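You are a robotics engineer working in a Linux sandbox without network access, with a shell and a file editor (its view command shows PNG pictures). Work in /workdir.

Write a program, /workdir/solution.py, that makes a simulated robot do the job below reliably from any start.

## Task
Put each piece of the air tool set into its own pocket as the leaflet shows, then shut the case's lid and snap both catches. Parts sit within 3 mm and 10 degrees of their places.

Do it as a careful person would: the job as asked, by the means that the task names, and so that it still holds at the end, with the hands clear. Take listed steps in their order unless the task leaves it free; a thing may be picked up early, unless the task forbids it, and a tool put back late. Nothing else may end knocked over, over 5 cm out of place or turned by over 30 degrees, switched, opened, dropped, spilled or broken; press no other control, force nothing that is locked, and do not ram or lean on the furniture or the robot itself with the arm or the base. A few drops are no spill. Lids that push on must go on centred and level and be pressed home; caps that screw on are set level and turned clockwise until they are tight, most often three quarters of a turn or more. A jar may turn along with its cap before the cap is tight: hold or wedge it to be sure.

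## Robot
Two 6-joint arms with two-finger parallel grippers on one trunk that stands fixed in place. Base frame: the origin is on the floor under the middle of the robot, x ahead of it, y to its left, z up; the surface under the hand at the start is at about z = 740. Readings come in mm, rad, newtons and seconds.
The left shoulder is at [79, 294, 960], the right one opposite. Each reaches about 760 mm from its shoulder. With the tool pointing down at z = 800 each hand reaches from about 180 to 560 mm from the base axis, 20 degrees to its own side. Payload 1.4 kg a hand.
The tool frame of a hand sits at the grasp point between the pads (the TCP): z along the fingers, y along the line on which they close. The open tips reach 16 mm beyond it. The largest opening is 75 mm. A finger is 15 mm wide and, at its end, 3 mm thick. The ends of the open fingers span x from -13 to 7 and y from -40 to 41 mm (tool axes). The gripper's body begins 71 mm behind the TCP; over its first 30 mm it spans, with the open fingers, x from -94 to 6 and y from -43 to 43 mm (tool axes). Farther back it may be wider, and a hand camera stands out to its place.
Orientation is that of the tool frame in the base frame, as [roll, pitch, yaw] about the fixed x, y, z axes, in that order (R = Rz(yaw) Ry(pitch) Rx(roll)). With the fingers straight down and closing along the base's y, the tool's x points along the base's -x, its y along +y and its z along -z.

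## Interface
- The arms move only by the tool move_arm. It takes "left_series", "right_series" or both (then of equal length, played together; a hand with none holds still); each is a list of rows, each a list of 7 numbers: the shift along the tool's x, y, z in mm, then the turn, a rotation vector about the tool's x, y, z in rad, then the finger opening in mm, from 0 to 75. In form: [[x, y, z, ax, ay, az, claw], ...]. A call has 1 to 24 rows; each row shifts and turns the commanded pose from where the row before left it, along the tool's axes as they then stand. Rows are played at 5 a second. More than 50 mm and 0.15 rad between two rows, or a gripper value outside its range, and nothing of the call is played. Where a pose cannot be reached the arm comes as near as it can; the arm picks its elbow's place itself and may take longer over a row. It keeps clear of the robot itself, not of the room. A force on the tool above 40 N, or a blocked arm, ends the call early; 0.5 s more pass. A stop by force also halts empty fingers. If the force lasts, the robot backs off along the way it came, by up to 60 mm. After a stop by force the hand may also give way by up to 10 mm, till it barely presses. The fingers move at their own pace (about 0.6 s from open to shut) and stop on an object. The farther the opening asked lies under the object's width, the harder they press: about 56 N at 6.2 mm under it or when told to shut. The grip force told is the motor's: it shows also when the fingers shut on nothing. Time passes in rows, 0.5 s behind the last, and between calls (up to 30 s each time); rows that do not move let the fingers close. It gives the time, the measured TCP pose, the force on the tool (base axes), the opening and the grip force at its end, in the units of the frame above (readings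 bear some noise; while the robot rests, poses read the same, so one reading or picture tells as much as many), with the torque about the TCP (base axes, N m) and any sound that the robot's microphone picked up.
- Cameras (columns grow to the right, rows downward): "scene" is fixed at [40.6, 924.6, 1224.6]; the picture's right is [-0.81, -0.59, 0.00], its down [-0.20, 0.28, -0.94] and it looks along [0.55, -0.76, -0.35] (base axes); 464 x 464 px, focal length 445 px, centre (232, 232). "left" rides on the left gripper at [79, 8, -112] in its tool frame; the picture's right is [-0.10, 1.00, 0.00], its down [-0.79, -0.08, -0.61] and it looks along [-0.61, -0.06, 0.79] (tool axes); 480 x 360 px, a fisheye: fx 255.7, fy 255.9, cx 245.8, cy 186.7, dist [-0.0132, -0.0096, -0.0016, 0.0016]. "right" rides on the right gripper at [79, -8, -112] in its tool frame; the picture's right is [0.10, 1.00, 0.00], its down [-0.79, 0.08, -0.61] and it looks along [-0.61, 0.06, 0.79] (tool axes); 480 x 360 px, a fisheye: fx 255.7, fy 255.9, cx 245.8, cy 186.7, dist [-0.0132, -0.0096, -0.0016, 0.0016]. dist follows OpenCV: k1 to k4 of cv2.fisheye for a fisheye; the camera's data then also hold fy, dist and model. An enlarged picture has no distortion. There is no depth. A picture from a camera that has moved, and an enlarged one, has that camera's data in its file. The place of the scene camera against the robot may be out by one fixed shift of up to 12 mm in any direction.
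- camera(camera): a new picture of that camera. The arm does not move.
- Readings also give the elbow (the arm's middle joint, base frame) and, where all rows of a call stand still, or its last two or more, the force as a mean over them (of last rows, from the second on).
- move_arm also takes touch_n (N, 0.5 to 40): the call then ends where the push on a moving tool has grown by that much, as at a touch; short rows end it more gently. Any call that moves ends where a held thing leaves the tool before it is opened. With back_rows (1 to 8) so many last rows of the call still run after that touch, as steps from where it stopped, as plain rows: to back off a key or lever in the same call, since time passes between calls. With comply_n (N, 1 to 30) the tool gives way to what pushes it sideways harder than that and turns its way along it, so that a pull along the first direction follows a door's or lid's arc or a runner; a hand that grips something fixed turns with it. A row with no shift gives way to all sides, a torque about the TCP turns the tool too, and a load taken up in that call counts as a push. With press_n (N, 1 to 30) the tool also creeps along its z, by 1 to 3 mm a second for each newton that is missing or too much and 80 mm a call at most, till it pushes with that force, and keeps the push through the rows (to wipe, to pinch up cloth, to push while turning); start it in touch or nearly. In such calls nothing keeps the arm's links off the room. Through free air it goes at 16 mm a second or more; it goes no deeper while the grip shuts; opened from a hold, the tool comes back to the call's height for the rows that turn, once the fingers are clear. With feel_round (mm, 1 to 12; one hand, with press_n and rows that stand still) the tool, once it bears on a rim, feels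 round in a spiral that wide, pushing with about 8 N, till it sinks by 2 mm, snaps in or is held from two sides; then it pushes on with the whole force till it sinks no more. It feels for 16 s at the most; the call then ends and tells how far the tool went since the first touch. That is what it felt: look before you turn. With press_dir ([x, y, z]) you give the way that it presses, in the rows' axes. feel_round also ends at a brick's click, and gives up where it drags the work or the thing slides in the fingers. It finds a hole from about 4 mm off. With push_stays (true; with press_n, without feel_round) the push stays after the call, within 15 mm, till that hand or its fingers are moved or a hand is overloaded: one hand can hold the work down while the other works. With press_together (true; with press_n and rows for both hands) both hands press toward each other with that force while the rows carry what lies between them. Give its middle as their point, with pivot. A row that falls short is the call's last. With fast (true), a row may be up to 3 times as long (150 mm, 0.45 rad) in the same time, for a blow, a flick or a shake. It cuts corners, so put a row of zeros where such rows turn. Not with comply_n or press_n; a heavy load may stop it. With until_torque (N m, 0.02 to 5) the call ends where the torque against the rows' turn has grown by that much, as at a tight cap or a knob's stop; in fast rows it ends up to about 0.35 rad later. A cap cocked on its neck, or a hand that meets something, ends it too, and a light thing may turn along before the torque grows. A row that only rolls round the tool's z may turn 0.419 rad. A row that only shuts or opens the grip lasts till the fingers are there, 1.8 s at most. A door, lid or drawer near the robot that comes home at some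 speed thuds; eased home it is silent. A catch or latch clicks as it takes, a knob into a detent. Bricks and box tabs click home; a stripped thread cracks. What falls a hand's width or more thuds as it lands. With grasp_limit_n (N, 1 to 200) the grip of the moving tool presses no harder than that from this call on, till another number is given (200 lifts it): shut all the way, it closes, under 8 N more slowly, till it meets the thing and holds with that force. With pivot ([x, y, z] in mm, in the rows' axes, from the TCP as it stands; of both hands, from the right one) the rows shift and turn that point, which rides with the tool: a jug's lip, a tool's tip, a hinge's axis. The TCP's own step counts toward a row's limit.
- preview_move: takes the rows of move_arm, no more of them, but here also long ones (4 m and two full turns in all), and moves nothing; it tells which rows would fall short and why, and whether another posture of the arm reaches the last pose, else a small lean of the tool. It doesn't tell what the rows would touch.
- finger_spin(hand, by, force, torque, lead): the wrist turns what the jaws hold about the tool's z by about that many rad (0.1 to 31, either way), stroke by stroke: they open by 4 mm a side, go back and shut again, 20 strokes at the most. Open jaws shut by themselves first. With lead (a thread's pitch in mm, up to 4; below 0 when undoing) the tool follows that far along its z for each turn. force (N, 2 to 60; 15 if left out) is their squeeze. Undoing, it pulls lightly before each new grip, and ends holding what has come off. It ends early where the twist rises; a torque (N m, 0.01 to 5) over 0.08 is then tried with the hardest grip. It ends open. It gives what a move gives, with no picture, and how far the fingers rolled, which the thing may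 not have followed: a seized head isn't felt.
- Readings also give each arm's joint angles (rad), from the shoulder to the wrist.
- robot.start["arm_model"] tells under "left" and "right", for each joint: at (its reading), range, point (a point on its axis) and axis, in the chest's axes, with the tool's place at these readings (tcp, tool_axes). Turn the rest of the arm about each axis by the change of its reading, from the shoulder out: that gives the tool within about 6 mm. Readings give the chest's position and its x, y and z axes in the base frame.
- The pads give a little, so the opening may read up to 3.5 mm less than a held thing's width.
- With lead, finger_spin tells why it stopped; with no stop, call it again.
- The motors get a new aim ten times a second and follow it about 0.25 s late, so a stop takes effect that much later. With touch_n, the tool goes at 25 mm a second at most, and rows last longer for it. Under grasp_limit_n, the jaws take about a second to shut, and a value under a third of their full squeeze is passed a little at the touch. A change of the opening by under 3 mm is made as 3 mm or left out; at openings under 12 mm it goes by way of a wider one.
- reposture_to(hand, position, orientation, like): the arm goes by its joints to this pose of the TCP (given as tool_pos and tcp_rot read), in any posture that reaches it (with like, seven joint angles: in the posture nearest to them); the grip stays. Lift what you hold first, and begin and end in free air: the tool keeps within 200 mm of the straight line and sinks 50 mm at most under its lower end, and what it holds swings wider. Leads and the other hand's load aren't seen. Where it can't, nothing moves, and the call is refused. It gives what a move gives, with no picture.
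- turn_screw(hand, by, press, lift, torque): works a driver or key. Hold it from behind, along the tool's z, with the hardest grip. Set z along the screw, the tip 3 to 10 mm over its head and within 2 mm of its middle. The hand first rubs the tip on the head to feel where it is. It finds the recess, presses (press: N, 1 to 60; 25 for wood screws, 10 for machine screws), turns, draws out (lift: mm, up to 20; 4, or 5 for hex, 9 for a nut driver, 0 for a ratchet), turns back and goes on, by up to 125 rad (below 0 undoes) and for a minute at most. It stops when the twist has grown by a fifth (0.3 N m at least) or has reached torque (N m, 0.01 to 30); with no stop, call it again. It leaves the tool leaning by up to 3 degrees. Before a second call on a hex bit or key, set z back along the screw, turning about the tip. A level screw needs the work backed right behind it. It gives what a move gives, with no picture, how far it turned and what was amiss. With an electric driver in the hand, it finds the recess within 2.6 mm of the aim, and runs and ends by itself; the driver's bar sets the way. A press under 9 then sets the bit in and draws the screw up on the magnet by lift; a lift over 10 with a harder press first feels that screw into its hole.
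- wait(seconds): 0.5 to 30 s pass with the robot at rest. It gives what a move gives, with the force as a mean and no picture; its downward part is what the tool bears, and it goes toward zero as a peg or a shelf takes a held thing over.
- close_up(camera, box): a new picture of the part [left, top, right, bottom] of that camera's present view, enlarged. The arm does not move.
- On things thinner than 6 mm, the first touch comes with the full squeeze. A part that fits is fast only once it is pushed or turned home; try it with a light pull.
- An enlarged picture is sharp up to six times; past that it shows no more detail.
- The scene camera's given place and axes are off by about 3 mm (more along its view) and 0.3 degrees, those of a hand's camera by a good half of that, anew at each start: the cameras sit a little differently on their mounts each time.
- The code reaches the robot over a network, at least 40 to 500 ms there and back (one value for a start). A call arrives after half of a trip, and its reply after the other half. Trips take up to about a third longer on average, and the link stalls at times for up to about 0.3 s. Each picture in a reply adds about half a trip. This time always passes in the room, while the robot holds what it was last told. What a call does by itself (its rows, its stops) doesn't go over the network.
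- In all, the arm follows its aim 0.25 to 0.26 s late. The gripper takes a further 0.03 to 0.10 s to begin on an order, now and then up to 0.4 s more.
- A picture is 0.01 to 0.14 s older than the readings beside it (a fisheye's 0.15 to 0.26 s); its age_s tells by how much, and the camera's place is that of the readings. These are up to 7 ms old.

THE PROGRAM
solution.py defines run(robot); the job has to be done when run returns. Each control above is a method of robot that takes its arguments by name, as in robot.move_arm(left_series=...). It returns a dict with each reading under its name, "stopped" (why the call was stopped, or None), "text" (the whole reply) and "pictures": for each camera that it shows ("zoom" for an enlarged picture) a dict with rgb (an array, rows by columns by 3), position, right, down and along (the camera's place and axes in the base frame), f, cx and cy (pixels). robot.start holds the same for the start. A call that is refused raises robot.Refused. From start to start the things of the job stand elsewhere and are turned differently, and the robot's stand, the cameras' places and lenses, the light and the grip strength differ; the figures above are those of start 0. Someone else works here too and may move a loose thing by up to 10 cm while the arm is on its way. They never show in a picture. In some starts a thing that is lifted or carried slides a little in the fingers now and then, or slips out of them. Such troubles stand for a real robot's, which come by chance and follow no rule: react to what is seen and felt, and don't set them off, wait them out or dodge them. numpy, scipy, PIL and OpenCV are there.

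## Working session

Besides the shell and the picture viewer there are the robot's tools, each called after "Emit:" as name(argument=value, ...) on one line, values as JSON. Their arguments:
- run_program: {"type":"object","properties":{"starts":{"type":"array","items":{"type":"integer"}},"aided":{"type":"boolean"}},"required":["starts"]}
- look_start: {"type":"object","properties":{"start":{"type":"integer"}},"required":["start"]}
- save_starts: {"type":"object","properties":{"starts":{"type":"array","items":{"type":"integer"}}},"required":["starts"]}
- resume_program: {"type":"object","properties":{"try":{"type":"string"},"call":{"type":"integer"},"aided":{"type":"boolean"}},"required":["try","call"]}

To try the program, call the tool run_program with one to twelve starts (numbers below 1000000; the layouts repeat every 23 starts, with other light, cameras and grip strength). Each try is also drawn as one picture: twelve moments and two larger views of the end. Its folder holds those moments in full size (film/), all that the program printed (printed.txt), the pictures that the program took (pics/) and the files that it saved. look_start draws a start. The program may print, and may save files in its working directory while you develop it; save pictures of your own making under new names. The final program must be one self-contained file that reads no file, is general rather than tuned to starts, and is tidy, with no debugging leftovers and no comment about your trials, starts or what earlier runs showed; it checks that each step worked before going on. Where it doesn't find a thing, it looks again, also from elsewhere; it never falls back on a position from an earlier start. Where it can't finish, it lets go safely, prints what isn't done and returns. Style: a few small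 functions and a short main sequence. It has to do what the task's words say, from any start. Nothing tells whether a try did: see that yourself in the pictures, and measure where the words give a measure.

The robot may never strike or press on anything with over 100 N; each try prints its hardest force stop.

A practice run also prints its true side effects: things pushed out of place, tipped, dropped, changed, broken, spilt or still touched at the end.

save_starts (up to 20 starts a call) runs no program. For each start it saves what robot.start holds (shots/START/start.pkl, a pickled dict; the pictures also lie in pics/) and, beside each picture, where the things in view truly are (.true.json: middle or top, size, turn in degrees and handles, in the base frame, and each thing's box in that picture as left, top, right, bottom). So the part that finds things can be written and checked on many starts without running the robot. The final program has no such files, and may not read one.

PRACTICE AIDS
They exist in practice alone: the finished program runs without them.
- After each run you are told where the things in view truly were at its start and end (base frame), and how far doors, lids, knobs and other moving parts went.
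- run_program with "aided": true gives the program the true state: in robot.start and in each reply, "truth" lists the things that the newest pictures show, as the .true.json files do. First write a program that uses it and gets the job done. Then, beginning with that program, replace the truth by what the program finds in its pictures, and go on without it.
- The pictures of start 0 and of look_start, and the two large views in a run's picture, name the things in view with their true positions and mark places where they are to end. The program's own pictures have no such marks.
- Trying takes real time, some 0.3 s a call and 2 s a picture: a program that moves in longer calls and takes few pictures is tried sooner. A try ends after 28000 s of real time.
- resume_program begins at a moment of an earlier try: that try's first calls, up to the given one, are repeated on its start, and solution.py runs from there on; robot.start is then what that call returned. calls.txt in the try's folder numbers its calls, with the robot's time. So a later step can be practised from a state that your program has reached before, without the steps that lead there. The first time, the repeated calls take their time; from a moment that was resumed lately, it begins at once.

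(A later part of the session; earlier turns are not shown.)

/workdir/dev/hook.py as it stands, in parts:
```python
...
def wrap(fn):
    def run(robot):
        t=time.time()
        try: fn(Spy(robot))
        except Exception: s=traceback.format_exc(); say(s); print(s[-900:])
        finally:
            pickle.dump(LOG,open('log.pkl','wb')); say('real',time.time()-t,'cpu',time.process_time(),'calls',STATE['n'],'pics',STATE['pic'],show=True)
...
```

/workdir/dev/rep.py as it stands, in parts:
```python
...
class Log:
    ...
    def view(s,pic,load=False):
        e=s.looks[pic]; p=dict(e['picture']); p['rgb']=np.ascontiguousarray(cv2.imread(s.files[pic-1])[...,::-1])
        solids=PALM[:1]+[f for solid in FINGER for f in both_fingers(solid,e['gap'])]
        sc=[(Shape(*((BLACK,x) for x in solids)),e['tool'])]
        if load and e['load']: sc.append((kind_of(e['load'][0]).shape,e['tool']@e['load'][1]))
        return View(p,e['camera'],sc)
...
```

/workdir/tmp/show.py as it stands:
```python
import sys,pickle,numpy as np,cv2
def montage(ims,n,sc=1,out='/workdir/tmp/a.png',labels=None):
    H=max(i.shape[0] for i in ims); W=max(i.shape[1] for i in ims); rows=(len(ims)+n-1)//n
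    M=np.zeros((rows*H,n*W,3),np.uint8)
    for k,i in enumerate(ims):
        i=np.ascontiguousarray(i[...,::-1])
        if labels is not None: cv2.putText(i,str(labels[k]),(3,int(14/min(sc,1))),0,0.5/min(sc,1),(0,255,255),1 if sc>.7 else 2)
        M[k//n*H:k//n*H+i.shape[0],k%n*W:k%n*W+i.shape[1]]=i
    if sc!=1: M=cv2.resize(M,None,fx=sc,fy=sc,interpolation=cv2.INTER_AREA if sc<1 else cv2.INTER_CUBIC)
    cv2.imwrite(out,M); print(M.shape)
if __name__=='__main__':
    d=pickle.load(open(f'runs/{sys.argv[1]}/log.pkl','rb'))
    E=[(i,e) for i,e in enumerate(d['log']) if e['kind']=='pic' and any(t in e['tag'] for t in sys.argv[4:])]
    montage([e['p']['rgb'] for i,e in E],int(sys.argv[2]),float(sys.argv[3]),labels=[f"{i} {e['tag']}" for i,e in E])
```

Emit:
run_program(starts=[1,2,4,5,7,9,16,22], aided=true)

```text
start 1: the program ran to its end; ended at 669 s after 229 calls; force stops 0; side effects: none; picture: runs/025_start1/film.png
truly, at the start (base frame, mm): blow gun middle [652.0, 335.0, 751.0], turned 128.0 degrees; dial gauge middle [663.0, -10.0, 752.0], turned -78.0 degrees; thread tape roll middle [521.0, -217.0, 749.0], turned -163.0 degrees; tire chuck middle [369.0, 268.0, 749.0], turned -107.0 degrees; quick coupler middle [625.0, -122.0, 762.0], turned 101.0 degrees; hex reducer middle [561.0, -404.0, 755.0], turned -12.0 degrees; quick coupler middle [622.0, -395.0, 762.0], turned -26.0 degrees; hex reducer middle [346.0, -238.0, 755.0], turned 37.0 degrees; steel nipple middle [605.0, -195.0, 760.0], turned -5.0 degrees; steel nipple middle [354.0, 47.0, 760.0], turned 75.0 degrees; steel nipple middle [373.0, -100.0, 760.0], turned -105.0 degrees; tee connector middle [652.0, 494.0, 748.0], turned -143.0 degrees; elbow connector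 middle [446.0, 402.0, 748.0], turned -1.0 degrees; straight connector middle [492.0, 334.0, 748.0], turned -88.0 degrees; left case catch middle [396.0, 135.0, 757.0], turned to 60.0 degrees (shut 0.0, open 60.0); air tool case middle [502.0, 50.0, 752.0], turned -90.0 degrees
truly, at the end (base frame, mm): blow gun middle [652.0, 335.0, 751.0], turned 128.0 degrees; dial gauge middle [705.0, 1.0, 752.0], turned -120.0 degrees; thread tape roll middle [521.0, -217.0, 749.0], turned -163.0 degrees; tire chuck middle [466.0, 210.0, 760.0], turned -96.0 degrees; quick coupler middle [625.0, -122.0, 762.0], turned 101.0 degrees; hex reducer middle [561.0, -404.0, 755.0], turned -12.0 degrees; quick coupler middle [622.0, -395.0, 762.0], turned -26.0 degrees; hex reducer middle [346.0, -238.0, 755.0], turned 37.0 degrees; steel nipple middle [605.0, -195.0, 760.0], turned -5.0 degrees; steel nipple middle [354.0, 47.0, 760.0], turned 75.0 degrees; steel nipple middle [373.0, -100.0, 760.0], turned -105.0 degrees; tee connector middle [578.0, 167.0, 767.0], turned -96.0 degrees; elbow connector middle [533.0, 167.0, 767.0], turned -96.0 degrees; straight connector middle [533.0, 225.0, 770.0], turned -95.0 degrees; clear case lid middle [698.0, 114.0, 843.0], turned to 108.0 degrees (shut 0.0, open 108.0); air tool case middle [550.0, 129.0, 752.0], turned -96.0 degrees
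truly, parts that move: left case catch turns from 0 (shut) to 60 (open) degrees: 60 at the start, 60 to 60 on the way, 60 at the end; right case catch turns from 0 (shut) to 60 (open) degrees: 60 at the start, 60 to 60 on the way, 60 at the end; clear case lid turns from 0 (shut) to 108 (open) degrees: 108 at the start, 108 to 108 on the way, 108 at the end
>> Setback: the case is not where it was.
>> Setback: the blow gun keeps moving.
>> Setback: the blow gun keeps moving.
>> Setback: the blow gun keeps moving.
>> Setback: the blow gun keeps moving.
>> Setback: the blow gun keeps moving.
>> Setback: the blow gun keeps moving.
Traceback (most recent call last):
  File "/workdir/dev/hook.py", line 45, in run
    try: fn(Spy(robot))
         ~~^^^^^^^^^^^^
  File "/workdir/dev/main.py", line 1472, in run
    insist(site, pack, kind)
    ~~~~~~^^^^^^^^^^^^^^^^^^
  File "/workdir/dev/main.py", line 1463, in insist
    raise Trouble('too many setbacks')
main.Trouble: too many setbacks

real 612.91 cpu 201.18 calls 229 pics 97

start 2: the program ran to its end; ended at 724 s after 360 calls; force stops 0; side effects: kit gun is still touched; picture: runs/025_start2/film.png
truly, at the start (base frame, mm): blow gun middle [603.0, 461.0, 751.0], turned 141.0 degrees; dial gauge middle [568.0, -377.0, 752.0], turned 159.0 degrees; thread tape roll middle [324.0, -355.0, 749.0], turned -89.0 degrees; tire chuck middle [466.0, 396.0, 749.0], turned -103.0 degrees; quick coupler middle [380.0, -245.0, 762.0], turned 111.0 degrees; hex reducer middle [484.0, -181.0, 755.0], turned 173.0 degrees; quick coupler middle [299.0, -193.0, 762.0], turned 98.0 degrees; hex reducer middle [633.0, -204.0, 755.0], turned 2.0 degrees; steel nipple middle [711.0, 31.0, 760.0], turned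 146.0 degrees; steel nipple middle [394.0, -154.0, 760.0], turned -4.0 degrees; steel nipple middle [327.0, -139.0, 760.0], turned 19.0 degrees; tee connector middle [297.0, 154.0, 748.0], turned -61.0 degrees; elbow connector middle [485.0, 242.0, 748.0], turned 23.0 degrees; straight connector middle [374.0, 312.0, 748.0], turned -39.0 degrees; left case catch middle [346.0, 135.0, 757.0], turned to 60.0 degrees (shut 0.0, open 60.0); air tool case middle [452.0, 50.0, 752.0], turned -90.0 degrees
truly, at the end (base frame, mm): blow gun middle [445.0, 78.0, 811.0], turned -114.0 degrees; dial gauge middle [568.0, -377.0, 752.0], turned 159.0 degrees; thread tape roll middle [324.0, -355.0, 749.0], turned -89.0 degrees; tire chuck middle [406.0, 64.0, 771.0], turned -109.0 degrees; quick coupler middle [380.0, -245.0, 762.0], turned 111.0 degrees; hex reducer middle [484.0, -181.0, 755.0], turned 173.0 degrees; quick coupler middle [299.0, -193.0, 762.0], turned 98.0 degrees; hex reducer middle [633.0, -204.0, 755.0], turned 2.0 degrees; steel nipple middle [711.0, 31.0, 760.0], turned 146.0 degrees; steel nipple middle [389.0, -163.0, 760.0], turned 7.0 degrees; steel nipple middle [327.0, -139.0, 760.0], turned 19.0 degrees; tee connector middle [469.0, 11.0, 767.0], turned -111.0 degrees; elbow connector middle [458.0, 34.0, 780.0], turned 30.0 degrees; straight connector middle [443.0, 75.0, 770.0], turned -106.0 degrees; left case catch middle [368.0, 102.0, 757.0], turned to 60.0 degrees (shut 0.0, open 60.0); clear case lid middle [432.0, -18.0, 792.0], turned to -0.0 degrees (shut 0.0, open 108.0)
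truly, parts that move: left case catch turns from 0 (shut) to 60 (open) degrees: 60 at the start, 60 to 60 on the way, 60 at the end; right case catch turns from 0 (shut) to 60 (open) degrees: 60 at the start, 60 to 60 on the way, 60 at the end; clear case lid turns from 0 (shut) to 108 (open) degrees: 108 at the start, -0 to 108 on the way, -0 at the end
>> Setback: the tire chuck keeps moving.
>> Setback: the tire chuck keeps moving.
>> Setback: the tire chuck keeps moving.
>> Setback: the case is not where it was.
>> Setback: the case is not where it was.
>> Setback: the case is not where it was.
>> Setback: the jaws missed the blow gun.
>> Setback: the case is not where it was.
>> Setback: the case is not where it was.
>> Setback: the case is not where it was.
Traceback (most recent call last):
  File "/workdir/dev/hook.py", line 45, in run
    try: fn(Spy(robot))
         ~~^^^^^^^^^^^^
  File "/workdir/dev/main.py", line 1472, in run
    insist(site, pack, kind)
    ~~~~~~^^^^^^^^^^^^^^^^^^
  File "/workdir/dev/main.py", line 1463, in insist
    raise Trouble('too many setbacks')
main.Trouble: too many setbacks

real 629.42 cpu 126.78 calls 360 pics 134

start 4: the program ran to its end; ended at 702 s after 400 calls; force stops 0; side effects: none; picture: runs/025_start4/film.png
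truly, at the start (base frame, mm): blow gun middle [560.0, 228.0, 751.0], turned 49.0 degrees; dial gauge middle [601.0, -367.0, 752.0], turned 155.0 degrees; thread tape roll middle [470.0, -383.0, 749.0], turned 88.0 degrees; tire chuck middle [456.0, 168.0, 749.0], turned -94.0 degrees; quick coupler middle [482.0, -496.0, 762.0], turned 143.0 degrees; hex reducer middle [535.0, -239.0, 755.0], turned -163.0 degrees; quick coupler middle [509.0, -326.0, 762.0], turned 123.0 degrees; hex reducer middle [431.0, -521.0, 755.0], turned 118.0 degrees; steel nipple middle [767.0, -345.0, 760.0], turned 16.0 degrees; steel nipple middle [337.0, -252.0, 760.0], turned -84.0 degrees; steel nipple middle [663.0, -253.0, 760.0], turned 88.0 degrees; tee connector middle [352.0, 88.0, 748.0], turned -48.0 degrees; elbow connector middle [481.0, 391.0, 748.0], turned -119.0 degrees; straight connector middle [369.0, 204.0, 748.0], turned -79.0 degrees; left case catch middle [396.0, 35.0, 757.0], turned to 60.0 degrees (shut 0.0, open 60.0); air tool case middle [501.0, -50.0, 752.0], turned -90.0 degrees
truly, at the end (base frame, mm): blow gun middle [536.0, 13.0, 766.0], turned -91.0 degrees; dial gauge middle [601.0, -367.0, 752.0], turned 155.0 degrees; thread tape roll middle [470.0, -383.0, 749.0], turned 88.0 degrees; tire chuck middle [441.0, 26.0, 770.0], turned -89.0 degrees; quick coupler middle [482.0, -496.0, 762.0], turned 143.0 degrees; hex reducer middle [535.0, -239.0, 755.0], turned -163.0 degrees; quick coupler middle [509.0, -326.0, 762.0], turned 123.0 degrees; hex reducer middle [431.0, -521.0, 755.0], turned 118.0 degrees; steel nipple middle [767.0, -345.0, 760.0], turned 16.0 degrees; steel nipple middle [479.0, -83.0, 774.0], turned -150.0 degrees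; steel nipple middle [441.0, -83.0, 774.0], turned 90.0 degrees; tee connector middle [523.0, -10.0, 767.0], turned -90.0 degrees; elbow connector middle [479.0, -12.0, 767.0], turned -91.0 degrees; straight connector middle [474.0, 49.0, 768.0], turned -88.0 degrees; taped carton middle [930.0, -600.0, 780.0], turned -86.0 degrees; clear case lid middle [650.0, -50.0, 843.0], turned to 108.0 degrees (shut 0.0, open 108.0)
truly, parts that move: left case catch turns from 0 (shut) to 60 (open) degrees: 60 at the start, 60 to 60 on the way, 60 at the end; right case catch turns from 0 (shut) to 60 (open) degrees: 60 at the start, 60 to 60 on the way, 60 at the end; clear case lid turns from 0 (shut) to 108 (open) degrees: 108 at the start, 108 to 108 on the way, 108 at the end
>> Setback: a part does not lie as it was thought to.
>> Setback: a part does not lie as it was thought to.
>> Setback: a part does not lie as it was thought to.
>> Setback: a part does not lie as it was thought to.
>> Setback: a part does not lie as it was thought to.
>> Setback: a part does not lie as it was thought to.
Traceback (most recent call last):
  File "/workdir/dev/hook.py", line 45, in run
    try: fn(Spy(robot))
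         ~~^^^^^^^^^^^^
  File "/workdir/dev/main.py", line 1472, in run
    insist(site, pack, kind)
    ~~~~~~^^^^^^^^^^^^^^^^^^
  File "/workdir/dev/main.py", line 1463, in insist
    raise Trouble('too many setbacks')
main.Trouble: too many setbacks

real 648.56 cpu 174.46 calls 400 pics 199

start 5: the program ran to its end; ended at 852 s after 502 calls; force stops 0; side effects: none; picture: runs/025_start5/film.png
truly, at the start (base frame, mm): blow gun middle [647.0, 233.0, 751.0], turned 99.0 degrees; dial gauge middle [627.0, -111.0, 752.0], turned -26.0 degrees; thread tape roll middle [410.0, -495.0, 749.0], turned 144.0 degrees; tire chuck middle [499.0, 287.0, 749.0], turned -119.0 degrees; quick coupler middle [602.0, -297.0, 762.0], turned -11.0 degrees; hex reducer middle [356.0, -283.0, 755.0], turned 112.0 degrees; quick coupler middle [367.0, -187.0, 762.0], turned 10.0 degrees; hex reducer middle [319.0, -231.0, 755.0], turned 144.0 degrees; steel nipple middle [461.0, -334.0, 760.0], turned 72.0 degrees; steel nipple middle [490.0, -192.0, 760.0], turned 116.0 degrees; steel nipple middle [438.0, -378.0, 760.0], turned 150.0 degrees; tee connector middle [412.0, 381.0, 748.0], turned -97.0 degrees; elbow connector middle [406.0, 306.0, 748.0], turned 134.0 degrees; straight connector middle [361.0, 374.0, 748.0], turned 82.0 degrees; left case catch middle [346.0, 85.0, 757.0], turned to 60.0 degrees (shut 0.0, open 60.0); air tool case middle [452.0, 0.0, 752.0], turned -90.0 degrees
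truly, at the end (base frame, mm): blow gun middle [484.0, 63.0, 766.0], turned -91.0 degrees; dial gauge middle [543.0, -167.0, 774.0], turned 88.0 degrees; thread tape roll middle [501.0, -103.0, 767.0], turned -177.0 degrees; tire chuck middle [392.0, 72.0, 768.0], turned -90.0 degrees; quick coupler middle [567.0, -240.0, 762.0], turned -6.0 degrees; hex reducer middle [356.0, -283.0, 755.0], turned 112.0 degrees; quick coupler middle [367.0, -187.0, 762.0], turned 10.0 degrees; hex reducer middle [319.0, -231.0, 755.0], turned 144.0 degrees; steel nipple middle [391.0, -33.0, 774.0], turned 89.0 degrees; steel nipple middle [411.0, -2.0, 774.0], turned -150.0 degrees; steel nipple middle [429.0, -34.0, 774.0], turned 151.0 degrees; tee connector middle [474.0, 41.0, 767.0], turned -89.0 degrees; elbow connector middle [429.0, 36.0, 767.0], turned -90.0 degrees; straight connector middle [425.0, 97.0, 767.0], turned 90.0 degrees; clear case lid middle [599.0, 0.0, 843.0], turned to 108.0 degrees (shut 0.0, open 108.0); air tool case middle [451.0, 0.0, 752.0], turned -90.0 degrees
truly, parts that move: left case catch turns from 0 (shut) to 60 (open) degrees: 60 at the start, 60 to 60 on the way, 60 at the end; right case catch turns from 0 (shut) to 60 (open) degrees: 60 at the start, 60 to 60 on the way, 60 at the end; clear case lid turns from 0 (shut) to 108 (open) degrees: 108 at the start, 13.7 to 108 on the way, 108 at the end
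>> Setback: the dial gauge slipped out of the jaws.
Traceback (most recent call last):
  File "/workdir/dev/hook.py", line 45, in run
    try: fn(Spy(robot))
         ~~^^^^^^^^^^^^
  File "/workdir/dev/main.py", line 1472, in run
    insist(site, pack, kind)
    ~~~~~~^^^^^^^^^^^^^^^^^^
  File "/workdir/dev/main.py", line 1460, in insist
    return step(site, *args)
  File "/workdir/dev/main.py", line 1436, in pack
    advance(site, kind)
    ~~~~~~~^^^^^^^^^^^^
  File "/workdir/dev/hook.py", line 69, in g
    r=f(*a,**k)
  File "/workdir/dev/main.py", line 1420, in advance
    return search(site, kind)
  File "/workdir/dev/main.py", line 1413, in search
    raise RuntimeError(f'the {kind.name} was not found')
RuntimeError: the dial gauge was not found

real 771.12 cpu 158.68 calls 502 pics 229

start 7: the program ran to its end; ended at 461 s after 279 calls; force stops 0; side effects: none; picture: runs/025_start7/film.png
truly, at the start (base frame, mm): blow gun middle [596.0, 259.0, 751.0], turned -42.0 degrees; dial gauge middle [557.0, -164.0, 752.0], turned 158.0 degrees; thread tape roll middle [492.0, -371.0, 749.0], turned -64.0 degrees; tire chuck middle [308.0, 339.0, 749.0], turned -135.0 degrees; quick coupler middle [353.0, -208.0, 762.0], turned 158.0 degrees; hex reducer middle [360.0, -255.0, 755.0], turned -130.0 degrees; quick coupler middle [275.0, -323.0, 762.0], turned -131.0 degrees; hex reducer middle [247.0, -77.0, 755.0], turned 150.0 degrees; steel nipple middle [457.0, -152.0, 760.0], turned -91.0 degrees; steel nipple middle [263.0, 51.0, 760.0], turned 21.0 degrees; steel nipple middle [414.0, -355.0, 760.0], turned -145.0 degrees; tee connector middle [467.0, 344.0, 748.0], turned 5.0 degrees; elbow connector middle [397.0, 231.0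, 748.0], turned 105.0 degrees; straight connector middle [270.0, 466.0, 748.0], turned 91.0 degrees; left case catch middle [296.0, 135.0, 757.0], turned to 60.0 degrees (shut 0.0, open 60.0); air tool case middle [402.0, 50.0, 752.0], turned -90.0 degrees
truly, at the end (base frame, mm): blow gun middle [596.0, 259.0, 751.0], turned -42.0 degrees; dial gauge middle [557.0, -164.0, 752.0], turned 158.0 degrees; thread tape roll middle [492.0, -371.0, 749.0], turned -64.0 degrees; tire chuck middle [308.0, 339.0, 749.0], turned -135.0 degrees; quick coupler middle [353.0, -208.0, 762.0], turned 158.0 degrees; hex reducer middle [360.0, -255.0, 755.0], turned -130.0 degrees; quick coupler middle [275.0, -323.0, 762.0], turned -131.0 degrees; hex reducer middle [247.0, -77.0, 755.0], turned 150.0 degrees; steel nipple middle [457.0, -152.0, 760.0], turned -91.0 degrees; steel nipple middle [263.0, 51.0, 760.0], turned 21.0 degrees; steel nipple middle [414.0, -355.0, 760.0], turned -145.0 degrees; tee connector middle [422.0, 92.0, 767.0], turned -90.0 degrees; elbow connector middle [379.0, 86.0, 767.0], turned -90.0 degrees; straight connector middle [375.0, 148.0, 767.0], turned 90.0 degrees; left case catch middle [296.0, 135.0, 757.0], turned to 60.0 degrees (shut 0.0, open 60.0); air tool case middle [402.0, 50.0, 752.0], turned -90.0 degrees
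truly, parts that move: left case catch turns from 0 (shut) to 60 (open) degrees: 60 at the start, 60 to 60 on the way, 60 at the end; right case catch turns from 0 (shut) to 60 (open) degrees: 60 at the start, 60 to 60 on the way, 60 at the end; clear case lid turns from 0 (shut) to 108 (open) degrees: 108 at the start, 108 to 108 on the way, 108 at the end
>> Setback: a part does not lie as it was thought to.
>> Setback: a part does not lie as it was thought to.
>> Setback: a part does not lie as it was thought to.
>> Setback: a part does not lie as it was thought to.
>> Setback: a part does not lie as it was thought to.
>> Setback: a part does not lie as it was thought to.
Traceback (most recent call last):
  File "/workdir/dev/hook.py", line 45, in run
    try: fn(Spy(robot))
         ~~^^^^^^^^^^^^
  File "/workdir/dev/main.py", line 1472, in run
    insist(site, pack, kind)
    ~~~~~~^^^^^^^^^^^^^^^^^^
  File "/workdir/dev/main.py", line 1463, in insist
    raise Trouble('too many setbacks')
main.Trouble: too many setbacks

real 474.55 cpu 132.56 calls 279 pics 159

start 9: the program ran to its end; ended at 1097 s after 590 calls; force stops 0; side effects: none; picture: runs/025_start9/film.png
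truly, at the start (base frame, mm): blow gun middle [590.0, 301.0, 751.0], turned 148.0 degrees; dial gauge middle [710.0, -276.0, 752.0], turned -50.0 degrees; thread tape roll middle [546.0, -421.0, 749.0], turned 157.0 degrees; tire chuck middle [484.0, 282.0, 749.0], turned -83.0 degrees; quick coupler middle [466.0, -351.0, 762.0], turned -56.0 degrees; hex reducer middle [574.0, -504.0, 755.0], turned -134.0 degrees; quick coupler middle [451.0, -440.0, 762.0], turned -116.0 degrees; hex reducer middle [732.0, -97.0, 755.0], turned 15.0 degrees; steel nipple middle [363.0, -273.0, 760.0], turned -122.0 degrees; steel nipple middle [486.0, -226.0, 760.0], turned -73.0 degrees; steel nipple middle [414.0, -228.0, 760.0], turned -90.0 degrees; tee connector middle [417.0, 210.0, 748.0], turned 82.0 degrees; elbow connector middle [405.0, 404.0, 748.0], turned -158.0 degrees; straight connector middle [361.0, 100.0, 748.0], turned 122.0 degrees; left case catch middle [396.0, 85.0, 757.0], turned to 60.0 degrees (shut 0.0, open 60.0); air tool case middle [502.0, 0.0, 752.0], turned -90.0 degrees
truly, at the end (base frame, mm): blow gun middle [534.0, 63.0, 766.0], turned -90.0 degrees; dial gauge middle [542.0, -38.0, 766.0], turned -89.0 degrees; thread tape roll middle [551.0, -101.0, 767.0], turned 176.0 degrees; tire chuck middle [441.0, 74.0, 770.0], turned -90.0 degrees; quick coupler middle [494.0, -112.0, 770.0], turned -57.0 degrees; hex reducer middle [493.0, -72.0, 772.0], turned -90.0 degrees; quick coupler middle [447.0, -112.0, 770.0], turned -78.0 degrees; hex reducer middle [447.0, -72.0, 772.0], turned -30.0 degrees; steel nipple middle [480.0, -32.0, 774.0], turned 150.0 degrees; steel nipple middle [443.0, -34.0, 774.0], turned -90.0 degrees;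 steel nipple middle [462.0, -2.0, 774.0], turned 30.0 degrees; tee connector middle [522.0, 40.0, 767.0], turned -90.0 degrees; elbow connector middle [480.0, 35.0, 767.0], turned -90.0 degrees; straight connector middle [473.0, 98.0, 768.0], turned 90.0 degrees
truly, parts that move: left case catch turns from 0 (shut) to 60 (open) degrees: 60 at the start, 0.1 to 60 on the way, 0.1 at the end; right case catch turns from 0 (shut) to 60 (open) degrees: 60 at the start, 0.1 to 60 on the way, 0.1 at the end; clear case lid turns from 0 (shut) to 108 (open) degrees: 108 at the start, -0 to 108 on the way, -0 at the end
>> Setback: the jaws missed the blow gun.
>> Setback: the hex reducer keeps moving.
>> Setback: the hex reducer keeps moving.
>> Setback: the hex reducer does not go into its pocket.
real 905.66 cpu 139.28 calls 590 pics 198

start 16: the program ran to its end; ended at 349 s after 189 calls; force stops 0; side effects: none; picture: runs/025_start16/film.png
truly, at the start (base frame, mm): blow gun middle [447.0, 197.0, 751.0], turned -3.0 degrees; dial gauge middle [460.0, -558.0, 752.0], turned 124.0 degrees; thread tape roll middle [312.0, -264.0, 749.0], turned -40.0 degrees; tire chuck middle [310.0, 255.0, 749.0], turned -83.0 degrees; quick coupler middle [368.0, -403.0, 762.0], turned 86.0 degrees; hex reducer middle [405.0, -248.0, 755.0], turned -69.0 degrees; quick coupler middle [255.0, -507.0, 762.0], turned 24.0 degrees; hex reducer middle [471.0, -296.0, 755.0], turned 158.0 degrees; steel nipple middle [260.0, -189.0, 760.0], turned 35.0 degrees; steel nipple middle [243.0, -343.0, 760.0], turned 51.0 degrees; steel nipple middle [460.0, -468.0, 760.0], turned -52.0 degrees; tee connector middle [634.0, 265.0, 748.0], turned 165.0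 degrees; elbow connector middle [550.0, -98.0, 748.0], turned -101.0 degrees; straight connector middle [262.0, 162.0, 748.0], turned 177.0 degrees; left case catch middle [296.0, 35.0, 757.0], turned to 60.0 degrees (shut 0.0, open 60.0); right case catch middle [296.0, -135.0, 757.0], turned to 60.0 degrees (shut 0.0, open 60.0)
truly, at the end (base frame, mm): blow gun middle [447.0, 197.0, 751.0], turned -3.0 degrees; dial gauge middle [460.0, -558.0, 752.0], turned 124.0 degrees; thread tape roll middle [312.0, -264.0, 749.0], turned -40.0 degrees; tire chuck middle [310.0, 255.0, 749.0], turned -83.0 degrees; quick coupler middle [368.0, -403.0, 762.0], turned 86.0 degrees; hex reducer middle [405.0, -248.0, 755.0], turned -69.0 degrees; quick coupler middle [255.0, -507.0, 762.0], turned 24.0 degrees; hex reducer middle [471.0, -296.0, 755.0], turned 158.0 degrees; steel nipple middle [260.0, -189.0, 760.0], turned 35.0 degrees; steel nipple middle [243.0, -343.0, 760.0], turned 51.0 degrees; steel nipple middle [460.0, -468.0, 760.0], turned -52.0 degrees; tee connector middle [634.0, 265.0, 748.0], turned 165.0 degrees; elbow connector middle [550.0, -98.0, 748.0], turned -101.0 degrees; straight connector middle [375.0, 48.0, 768.0], turned 90.0 degrees; clear case lid middle [550.0, -50.0, 843.0], turned to 108.0 degrees (shut 0.0, open 108.0); air tool case middle [402.0, -50.0, 752.0], turned -90.0 degrees
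truly, parts that move: left case catch turns from 0 (shut) to 60 (open) degrees: 60 at the start, 60 to 60 on the way, 60 at the end; right case catch turns from 0 (shut) to 60 (open) degrees: 60 at the start, 60 to 60 on the way, 60 at the end; clear case lid turns from 0 (shut) to 108 (open) degrees: 108 at the start, 14.2 to 108 on the way, 108 at the end
Traceback (most recent call last):
  File "/workdir/dev/hook.py", line 45, in run
    try: fn(Spy(robot))
         ~~^^^^^^^^^^^^
  File "/workdir/dev/main.py", line 1472, in run
    insist(site, pack, kind)
    ~~~~~~^^^^^^^^^^^^^^^^^^
  File "/workdir/dev/main.py", line 1460, in insist
    return step(site, *args)
  File "/workdir/dev/main.py", line 1436, in pack
    advance(site, kind)
    ~~~~~~~^^^^^^^^^^^^
  File "/workdir/dev/hook.py", line 69, in g
    r=f(*a,**k)
  File "/workdir/dev/main.py", line 1420, in advance
    return search(site, kind)
  File "/workdir/dev/main.py", line 1413, in search
    raise RuntimeError(f'the {kind.name} was not found')
RuntimeError: the elbow connector was not found

real 402.35 cpu 117.33 calls 189 pics 109

start 22: the program ran to its end; ended at 473 s after 245 calls; force stops 0; side effects: none; picture: runs/025_start22/film.png
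truly, at the start (base frame, mm): blow gun middle [663.0, 315.0, 751.0], turned 158.0 degrees; dial gauge middle [501.0, -312.0, 752.0], turned 102.0 degrees; thread tape roll middle [664.0, -25.0, 749.0], turned -159.0 degrees; tire chuck middle [523.0, 381.0, 749.0], turned -121.0 degrees; quick coupler middle [406.0, -107.0, 762.0], turned 148.0 degrees; hex reducer middle [332.0, -6.0, 755.0], turned -163.0 degrees; quick coupler middle [543.0, -226.0, 762.0], turned 49.0 degrees; hex reducer middle [368.0, -238.0, 755.0], turned -14.0 degrees; steel nipple middle [432.0, -227.0, 760.0], turned -26.0 degrees; steel nipple middle [598.0, -149.0, 760.0], turned 96.0 degrees; steel nipple middle [651.0, -228.0, 760.0], turned -100.0 degrees; tee connector middle [590.0, 603.0, 748.0], turned 69.0 degrees; elbow connector middle [448.0, 491.0, 748.0], turned 33.0 degrees; straight connector middle [622.0, 466.0, 748.0], turned 75.0 degrees; left case catch middle [396.0, 185.0, 757.0], turned to 60.0 degrees (shut 0.0, open 60.0); right case catch middle [396.0, 15.0, 757.0], turned to 60.0 degrees (shut 0.0, open 60.0)
truly, at the end (base frame, mm): blow gun middle [663.0, 315.0, 751.0], turned 158.0 degrees; dial gauge middle [501.0, -312.0, 752.0], turned 102.0 degrees; thread tape roll middle [664.0, -25.0, 749.0], turned -159.0 degrees; tire chuck middle [441.0, 173.0, 768.0], turned -90.0 degrees; quick coupler middle [406.0, -107.0, 762.0], turned 148.0 degrees; hex reducer middle [332.0, -6.0, 755.0], turned -163.0 degrees; quick coupler middle [543.0, -226.0, 762.0], turned 49.0 degrees; hex reducer middle [368.0, -238.0, 755.0], turned -14.0 degrees; steel nipple middle [432.0, -227.0, 760.0], turned -26.0 degrees; steel nipple middle [598.0, -149.0, 760.0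], turned 96.0 degrees; steel nipple middle [651.0, -228.0, 760.0], turned -100.0 degrees; tee connector middle [524.0, 142.0, 767.0], turned -90.0 degrees; elbow connector middle [478.0, 136.0, 767.0], turned -89.0 degrees; straight connector middle [475.0, 198.0, 767.0], turned 91.0 degrees; clear case lid middle [650.0, 100.0, 843.0], turned to 108.0 degrees (shut 0.0, open 108.0); air tool case middle [502.0, 100.0, 752.0], turned -90.0 degrees
truly, parts that move: left case catch turns from 0 (shut) to 60 (open) degrees: 60 at the start, 60 to 60 on the way, 60 at the end; right case catch turns from 0 (shut) to 60 (open) degrees: 60 at the start, 60 to 60 on the way, 60 at the end; clear case lid turns from 0 (shut) to 108 (open) degrees: 108 at the start, 108 to 108 on the way, 108 at the end
>> Setback: the tire chuck cannot be brought to its pocket.
le "/workdir/dev/main.py", line 1220, in fetch
    travel(site, arm, raised(part.pose @ grasp.hold, grasp.lift))
    ~~~~~~^^^^^^^^^^^^^^^^^^^^^^^^^^^^^^^^^^^^^^^^^^^^^^^^^^^^^^^
  File "/workdir/dev/main.py", line 898, in travel
    check(arm.follow(path, pace, still=1))
          ~~~~~~~~~~^^^^^^^^^^^^^^^^^^^^^
  File "/workdir/dev/main.py", line 723, in follow
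    return self.run(commands, **options)
           ~~~~~~~~^^^^^^^^^^^^^^^^^^^^^
  File "/workdir/dev/main.py", line 697, in run
    reply = self.robot.move_arm(**{self.side + '_series': series}, **options)
  File "/workdir/dev/hook.py", line 18, in g
    r=f(**kw); STATE['n']+=1
           ~~~~~~~~~~~~^^
Refused: row 6 steps farther than a row can; nothing moved

real 384.76 cpu 73.51 calls 244 pics 92
```

```bash
cd /workdir; sed -i 's/print(s\[-900:\])/print(s.strip().split("\\n")[-1][:200])/' dev/hook.py; cat > n <<'EOF'
#!/bin/sh
# n RUN [from] [to] : notes without routine lines
awk -F'[][]' -v a=${2:-0} -v b=${3:-99999} '$2+0>=a && $2+0<=b && /^\[/' /workdir/runs/$1*/notes.txt | grep -v -e checkpoint ${X:+-e "$X"} | sed 's/  */ /g' | cut -c1-${W:-150}
EOF
chmod +x n; X='load pic' ./n 025_start1/ 2>/dev/null; mv runs/025_start1 runs/025_start01; X='load pic' ./n 025_start01 0 200
```

```text
[69] SURVEY pic 39 () {} missing [('dial gauge', 1)]
[72] again pic 40 straight connector (array([-2. , -0.3, 0. ]), 1)
[72] PICK straight connector left [479.3 358.7 748.2] z0 0.00 yaw 5 pitch 0 w 48 t 180.30
[79] INSERT yaw 3 pitch -1 q [0.27, 0.97, 1.19, 0.99, 1.56, 0.33] z -5.20
[81] case met 0.91 miss [ 1.1 -1.3 22.7 -0. 0. 0.2] z 17.54 znom 18.29 mid [-28.6 96.9 25.8] TRUE [-26. 97. 26.] yaw 0 tilt 1 case [502.0, 
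[84] case met 0.77 miss [-1.4 0.4 -0.1 -0.1 0.1 -0.2] z -5.25 znom -4.51 mid [-31. 98.6 3. ] TRUE [-29. 99. 4.] yaw 0 tilt 1 case [502.0, 
[88] SEATED pic 45 straight connector met 0.99 [-1.5 0.3 -0.2] mid [-29.6 98.2 3.1] TRUE [-28. 99. 3.] yaw 0 tilt 0 case [502.0, 
[90] again pic 46 elbow connector (array([-4.4, -0.1, -0. ]), -3)
[90] PICK elbow connector left [426.8 423.7 748.2] z0 0.00 yaw -1 pitch 0 w 32 t 216.10
[97] INSERT yaw -88 pitch 0 q [0.49, 0.98, 1.17, 0.99, 1.57, -1.05] z -5.20
[99] case met 0.78 miss [-4. 3.3 21. 0.5 0.2 -0.1] z 15.82 znom 15.47 mid [-29.7 39.6 24. ] TRUE [-27. 40. 25.] yaw 0 tilt 1 case [502.0, 
[102] case met 0.74 miss [ 0.7 -0.5 -0.1 0.1 -0.5 0.3] z -5.34 znom -5.70 mid [-25. 35.7 2.8] TRUE [-22. 36. 4.] yaw 0 tilt 1 case [502.0, 
[106] SEATED pic 51 elbow connector met 0.93 [ 0.8 -0.1 0.5] mid [-25.7 36.3 3.1] TRUE [-21. 36. 3.] yaw 0 tilt 0 case [501.0, 
[109] again pic 52 tee connector (array([-2.4, -1.4, 0. ]), -1)
[109] PICK tee connector left [631.1 526.4 748.3] z0 0.00 yaw 40 pitch -37 w 32 t 258.10
[116] SET DOWN [494.1 463.1] -60.00
[123] again pic 56 tee connector (array([3. , 1.2, 0. ]), 1)
[123] PICK tee connector left [493.2 471.2 748.3] z0 0.00 yaw -59 pitch -15 w 48 t 288.70
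[130] INSERT yaw 3 pitch -15 q [0.37, 1.0, 1.13, 0.78, 1.68, 0.42] z -3.67
[132] case met 0.94 miss [ 0.9 -0.2 26.2 -0.4 -0.3 -0.3] z 22.49 znom 22.31 mid [18.9 41.2 30.7] TRUE [23. 41. 30.] yaw 0 tilt 1 case [501.0, 50.
[135] case met 0.89 miss [-0.5 0.4 4. -0.1 -0.3 0. ] z 0.33 znom 0.15 mid [17.5 41.6 8.5] TRUE [22. 41. 5.] yaw 0 tilt 5 case [501.0, 50.
[137] case met 0.94 miss [-2.9 0.3 16.6 0.2 -4.1 0.2] z 12.91 znom 13.46 mid [14.6 41.5 20.6] TRUE [19. 41. 18.] yaw 0 tilt 4 case [502.0, 50.
[140] case met 0.92 miss [ 1.5 3.4 6.3 0.5 -0.3 0.2] z 2.64 znom 3.11 mid [19.5 44.5 10.9] TRUE [24. 44. 8.] yaw 0 tilt 1 case [502.0, 50.
[142] case met 0.94 miss [ 3.5 3.3 21.4 0.6 0.2 0.2] z 17.76 znom 20.08 mid [21.6 44.5 26. ] TRUE [24. 44. 25.] yaw 0 tilt 0 case [502.0, 50.
[145] case met 0.89 miss [-0.4 -3.3 4.5 -0. -0.4 0.1] z 0.83 znom 3.15 mid [17.6 38. 9. ] TRUE [21. 38. 8.] yaw 0 tilt 1 case [502.0, 50.
[147] case met 0.93 miss [-2.3 -2.2 17. 0.2 0.3 0. ] z 13.30 znom 16.21 mid [15.8 39. 21.6] TRUE [18. 39. 21.] yaw 0 tilt 0 case [502.0, 50.
[150] case met 0.87 miss [-1.9 1.1 4. 0.2 0.2 -0. ] z 0.31 znom 3.23 mid [16.2 42.3 8.6] TRUE [19. 42. 8.] yaw 0 tilt 0 case [502.0, 50.
[152] case met 0.94 miss [-2.4 1.8 17.6 0.2 0.6 0. ] z 13.95 znom 17.09 mid [15.8 43. 22.3] TRUE [18. 43. 22.] yaw 0 tilt 0 case [502.0, 50.
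[155] case met 0.89 miss [ 0.7 -2.2 3.6 -0.1 -0.3 -0.2] z -0.03 znom 3.09 mid [18.7 39.1 8.2] TRUE [21. 39. 8.] yaw 0 tilt 1 case [502.0, 50.
[157] case met 0.93 miss [-1.3 -1.4 17.5 0.2 0.4 -0.2] z 13.82 znom 16.93 mid [16.9 39.8 22.1] TRUE [19. 40. 22.] yaw 0 tilt 0 case [502.0, 50.
[160] case met 0.88 miss [-1. 0.5 3.7 -0.1 0.1 0.1] z -0.01 znom 3.10 mid [17.1 41.7 8.3] TRUE [19. 41. 8.] yaw 0 tilt 0 case [502.0, 50.
[162] case met 0.94 miss [-1.7 1. 17.1 0.2 0.7 0. ] z 13.38 znom 16.50 mid [16.5 42.2 21.7] TRUE [19. 42. 22.] yaw 0 tilt 1 case [502.0, 50.
[165] case met 0.86 miss [ 0.1 1. -0.7 0.2 0. -0.1] z -4.36 znom -1.26 mid [18.1 42.2 3.9] TRUE [21. 42. 4.] yaw 0 tilt 0 case [502.0, 50.
[169] SEATED pic 73 tee connector met 0.88 [-0.1 0.8 -0. ] mid [18.1 41.3 3.1] TRUE [21. 42. 3.] yaw 0 tilt 0 case [502.0, 50.
[171] again pic 74 tire chuck (array([ 1.2, -1.2, -0. ]), 0)
[171] PICK tire chuck left [362. 286.4 749. ] z0 0.00 yaw -104 pitch 0 w 12 t 386.50
[178] INSERT yaw -87 pitch 0 q [0.47, 0.81, 1.5, 0.83, 1.57, -1.05] z -3.81
[180] case met 0.90 miss [ 0.5 0.8 22. 0.4 0.1 -0.1] z 18.19 znom 18.11 mid [-61.1 73.4 27.2] TRUE [-58. 73. 29.] yaw 0 tilt 9 case [502.0, 
[183] case met 0.90 miss [ 0.1 -0.2 -2.2 0.2 -0.1 0.2] z -6.05 znom -6.13 mid [-61.4 72.5 3. ] TRUE [-59. 73. 4.] yaw 0 tilt 9 case [502.0, 
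[187] >> Setback: the case is not where it was.
[190] again pic 80 blow gun (array([ 3.5, 2.2, -0. ]), 0)
[192] again pic 81 blow gun (array([-1.6, -4.1, 0. ]), 1)
[194] again pic 82 blow gun (array([ 1.3, 3.2, -0. ]), -1)
[194] >> Setback: the blow gun keeps moving.
[197] again pic 83 blow gun (array([-3.2, -3.8, 0.1]), 1)
[199] again pic 84 blow gun (array([ 3.3, 3.7, -0.1]), 0)
```

View /workdir/runs/025_start2/film.png

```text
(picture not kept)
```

```bash
cd /workdir && X='load pic' ./n 025_start2/ 2>/dev/null; mv runs/025_start2 runs/025_start02; for r in 02 4 9 22 5; do echo == $r; X='load pic' ./n 025_start$r | awk '/tire chuck/{f=1} /blow gun/{f=0} f' | tail -9; done; ./py - <<'EOF'
from rep import *
L=Log('025_start01')
for e in L.log:
    if e['kind']=='move' and 182<=e['n']<=186: r=e['r']; print(e['n'],r['left_tool_pos'],r['left_force'],r['left_finger_gap'],r['left_grip_force'],r.get('heard'))
montage([L.view(p).picture['rgb'] for p in (77,78,79)],3,.9)
EOF
```

```text
== 02
[159] again pic 69 tire chuck (array([1.9, 1.7, 0. ]), -2)
[159] >> Setback: the tire chuck keeps moving.
[163] again pic 70 tire chuck (array([-2.7, -2.2, -0. ]), 3)
[166] again pic 71 tire chuck (array([ 1.2, 2.8, -0. ]), 0)
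[166] PICK tire chuck left [464.6 403.1 749. ] z0 0.00 yaw -101 pitch -15 w 12 t 348.90
[173] INSERT yaw -89 pitch -16 q [0.66, 0.87, 1.47, 0.98, 1.79, -0.88] z -3.19
[175] case met 0.94 miss [ 0.2 -2.7 20.8 -0.2 0.4 -0.2] z 17.57 znom 17.99 mid [-61.3 70. 26.6] TRUE [-59. 69. 28.] yaw 0 tilt 18 case [452.0,
[178] case met 0.94 miss [ 0.3 0. -2.7 0. -0.1 0.2] z -5.87 znom -5.44 mid [-61.3 72.7 3.1] TRUE [-59. 72. 5.] yaw 0 tilt 18 case [452.0,
[182] >> Setback: the case is not where it was.
== 4
[135] again pic 60 tire chuck (array([-1.1, -2.3, -0. ]), 1)
[135] PICK tire chuck left [462.5 166.3 749. ] z0 0.00 yaw -94 pitch 0 w 12 t 260.40
[142] INSERT yaw -90 pitch -1 q [0.69, 1.13, 0.88, 1.14, 1.58, -0.88] z -3.57
[144] case met 0.95 miss [-2. -1.3 20.3 0.1 0.3 0.1] z 16.70 znom 16.11 mid [-63.5 71.4 25.7] TRUE [-60. 71. 27.] yaw 0 tilt 10 case [501.0,
[147] case met 0.96 miss [-2.9 3.8 1.1 0.6 0.8 -0. ] z -2.50 znom -3.09 mid [-64.4 76.4 6.5] TRUE [-62. 76. 7.] yaw 0 tilt 9 case [502.0, 
[151] NOT SEATED pic 65 tire chuck met 0.51 [0.3 1.5 0.8] mid [-61.6 72.7 3. ] TRUE [-61. 76. 6.] yaw 1 tilt 9 case [502.0, 
== 9
[137] again pic 62 tire chuck (array([ 0.4, -0.3, -0. ]), -1)
[137] PICK tire chuck left [488.9 270. 749. ] z0 0.00 yaw -84 pitch 0 w 12 t 248.00
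[144] INSERT yaw -92 pitch 0 q [0.64, 0.96, 1.22, 0.96, 1.57, -0.97] z -3.83
[146] case met 0.94 miss [-1. -0.9 21.3 -0. 0.2 -0.3] z 17.48 znom 16.82 mid [-62.5 71.8 26.5] TRUE [-60. 72. 28.] yaw 0 tilt 9 case [502.0, 
[149] case met 0.91 miss [-2.5 1.5 -0.4 0.5 0.5 0.1] z -4.21 znom -4.88 mid [-64. 74.1 4.8] TRUE [-61. 74. 6.] yaw 0 tilt 9 case [502.0, 
[153] NOT SEATED pic 67 tire chuck met 0.51 [ 0.8 0.8 -0. ] mid [-61.6 72.7 3. ] TRUE [-61. 74. 6.] yaw 0 tilt 9 case [502.0, 
== 22
[211] again pic 82 tire chuck (array([-3. , 0.4, -0. ]), 0)
[211] PICK tire chuck left [438.8 415.4 749. ] z0 0.00 yaw 30 pitch 0 w 12 t 412.80
[218] SET DOWN [441.8 415. ] -60.00
[225] again pic 86 tire chuck (array([-1.3, -0.4, -0. ]), 0)
[225] PICK tire chuck left [440.5 414.6 749. ] z0 0.00 yaw 30 pitch 0 w 12 t 434.80
[232] INSERT yaw 90 pitch 0 q [0.22, 0.67, 1.75, 0.72, 1.57, 1.8] z -3.11
[234] case met 0.97 miss [-0.4 1.2 21.9 0.1 -0.2 0.2] z 18.79 znom 18.70 mid [-61.9 73.9 27.8] TRUE [-59. 73. 28.] yaw 0 tilt 9 case [502.0, 
[237] case met 0.88 miss [-2.7 1.7 -1.6 0.1 0.4 -0.1] z -4.68 znom -4.77 mid [-64.2 74.4 4.3] TRUE [-62. 73. 5.] yaw 0 tilt 10 case [502.0,
[241] NOT SEATED pic 91 tire chuck met 0.58 [0.5 1.7 0.2] mid [-61.6 72.7 3. ] TRUE [-61. 73. 4.] yaw 0 tilt 13 case [502.0,
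== 5
[152] again pic 66 tire chuck (array([ 2. , -2.6, -0. ]), 0)
[152] PICK tire chuck left [512.7 278.8 749. ] z0 0.00 yaw -120 pitch -15 w 12 t 273.80
[159] INSERT yaw -91 pitch -15 q [0.76, 1.04, 1.14, 1.15, 1.77, -0.82] z -3.85
[161] case met 0.95 miss [-1.4 4.1 21.3 0.2 0.6 0. ] z 17.40 znom 17.60 mid [-62.9 76.8 26.4] TRUE [-60. 76. 27.] yaw 0 tilt 9 case [452.0, 
[164] case met 0.96 miss [ 1.6 -1.9 2.9 -0.1 -0.4 0.1] z -0.91 znom -0.71 mid [-60. 70.8 8.1] TRUE [-57. 70. 9.] yaw 0 tilt 10 case [452.0,
[166] case met 0.94 miss [ 2.5 -2.5 17. 0.1 -0.3 0.3] z 13.19 znom 12.75 mid [-59.1 70.2 22.2] TRUE [-57. 69. 22.] yaw 0 tilt 10 case [452.0,
[169] case met 0.98 miss [-0.1 0.5 -1.2 0.1 0. -0.4] z -5.05 znom -5.48 mid [-61.6 73.2 4. ] TRUE [-59. 72. 4.] yaw -1 tilt 9 case [452.0,
[173] SEATED pic 73 tire chuck met 1.00 [-0.2 0.5 -0.6] mid [-61.6 72.7 3. ] TRUE [-59. 72. 4.] yaw 0 tilt 12 case [451.0,
182 [440.4, 122.8, 778.3] [-0.3, 0.8, 2.5] 11.6 31.9 None
184 [440.4, 123.2, 778.2] [-1.2, -0.4, 3.5] 14.4 0.0 None
185 [428.7, 126.5, 798.9] [0.1, -0.5, -7.5] 14.4 0.1 None
186 [428.8, 126.8, 801.2] [-0.4, -0.3, -7.0] 14.4 0.1 None
(432, 1296, 3)
```

View /workdir/tmp/a.png

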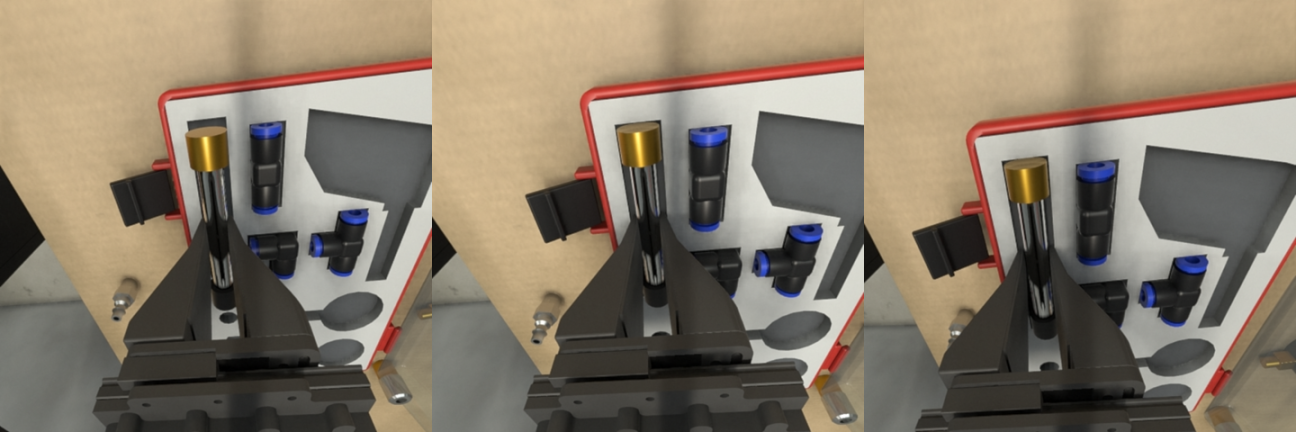

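```bash
cd /workdir && X='load pic' ./n 025_start4 | tail -22 | head -8; echo; ./n 025_start7 | sed -n '/tire chuck/,$p' | head -5; echo; ./n 025_start5 | sed -n '/SWING/,$p' | head -22; echo;  ./n 025_start16 | tail -8; echo; X='load pic' ./n 025_start22 | sed -n '/tire chuck/,$p' | head -9
```

```text
[240] case met 0.96 miss [ 8.5 2.4 23.6 1.2 -2.4 -0.3] z 14.06 znom 13.79 mid [-54.9 -30.8 34.6] TRUE [-53. -31. 35.] yaw 180 tilt 3 case [502.0
[243] case met 0.91 miss [ 0.2 0.1 -0.5 0.4 -1.1 -0.2] z -9.96 znom -10.23 mid [-62.7 -32.8 10.6] TRUE [-61. -33. 11.] yaw 180 tilt 1 case [502.0
[247] SEATED pic 97 steel nipple met 0.70 [-0.3 0.1 0. ] mid [-62.5 -32.8 10.5] TRUE [-61. -33. 10.] yaw 180 tilt 0 case [502.0
[250] again pic 99 steel nipple None
[250] >> Setback: a part does not lie as it was thought to.
[277] SURVEY pic 117 (0,) {'fallen': True} missing []
[280] again pic 119 steel nipple None
[280] >> Setback: a part does not lie as it was thought to.

[129] again pic 59 tire chuck None
[129] >> Setback: a part does not lie as it was thought to.
[155] SURVEY pic 77 (0,) {'fallen': True} missing []
[159] again pic 79 tire chuck None
[159] >> Setback: a part does not lie as it was thought to.

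[383] SWING left 108.00 15 gap 49.60
[387] again pic 163 dial gauge (array([-1.5, -0.3, -0. ]), 0)
[387] PICK dial gauge right [ 628.6 -126.5 752. ] z0 0.00 yaw 33 pitch -37 w 50 t 689.00
[394] load pic 165 met 0.88 n 1 gap 47.60 grip [ 2.9 0.4 -1.7 0.3 0.9 0.5]
[394] SET DOWN [ 522.8 -244.7] 30.00
[395] reply: stopped in row 9 (right hand): the held thing left the tool; the commanded pose is now the measured one ['stopped in row 9 (right hand): 
[395] >> Setback: the dial gauge slipped out of the jaws.
[396] SWING left 15 108.00 gap 49.80
[426] SURVEY pic 183 (0,) {'fallen': True} missing [('dial gauge', 1)]
[452] SURVEY pic 201 (-150,) {'fallen': True} missing [('dial gauge', 1)]
[478] SURVEY pic 219 (100,) {'fallen': True} missing [('dial gauge', 1)]
[480] RELOCATE pic 220 right met 0.97 [463. -8.5] -0.65
[483] SWING right 108.00 15 gap 49.80
[497] SURVEY pic 229 (-200,) {'fallen': True} missing [('dial gauge', 1)]
[497] SWING right 15 108.00 gap 49.80
[502] Traceback (most recent call last):
[502] real 771.12 cpu 158.68 calls 502 pics 229

[139] SURVEY pic 81 (-150,) {'fallen': True} missing [('elbow connector', 1)]
[165] SURVEY pic 99 (100,) {'fallen': True} missing [('elbow connector', 1)]
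[167] RELOCATE pic 100 right met 1.00 [406.8 -57.1] -1.03
[170] SWING right 108.00 15 gap 49.80
[184] SURVEY pic 109 (-200,) {'fallen': True} missing [('elbow connector', 1)]
[184] SWING right 15 108.00 gap 49.80
[189] Traceback (most recent call last):
[189] real 402.35 cpu 117.33 calls 189 pics 109

[140] again pic 62 tire chuck (array([-0.5, -0.5, 0. ]), -1)
[140] PICK tire chuck left [520.8 383.4 749. ] z0 0.00 yaw 59 pitch 0 w 12 t 298.00
[147] SET DOWN [441.8 415. ] -60.00
[154] again pic 66 tire chuck (array([-0.5, 0.4, -0. ]), 0)
[154] PICK tire chuck left [441.3 415.4 749. ] z0 0.00 yaw 30 pitch 0 w 12 t 321.80
[161] SET DOWN [441.8 415. ] -60.00
[168] again pic 70 tire chuck (array([-1.7, -1.2, -0. ]), 0)
[168] PICK tire chuck left [440. 413.8 749. ] z0 0.00 yaw 30 pitch 0 w 12 t 343.90
[175] SET DOWN [441.8 415. ] -60.00
```

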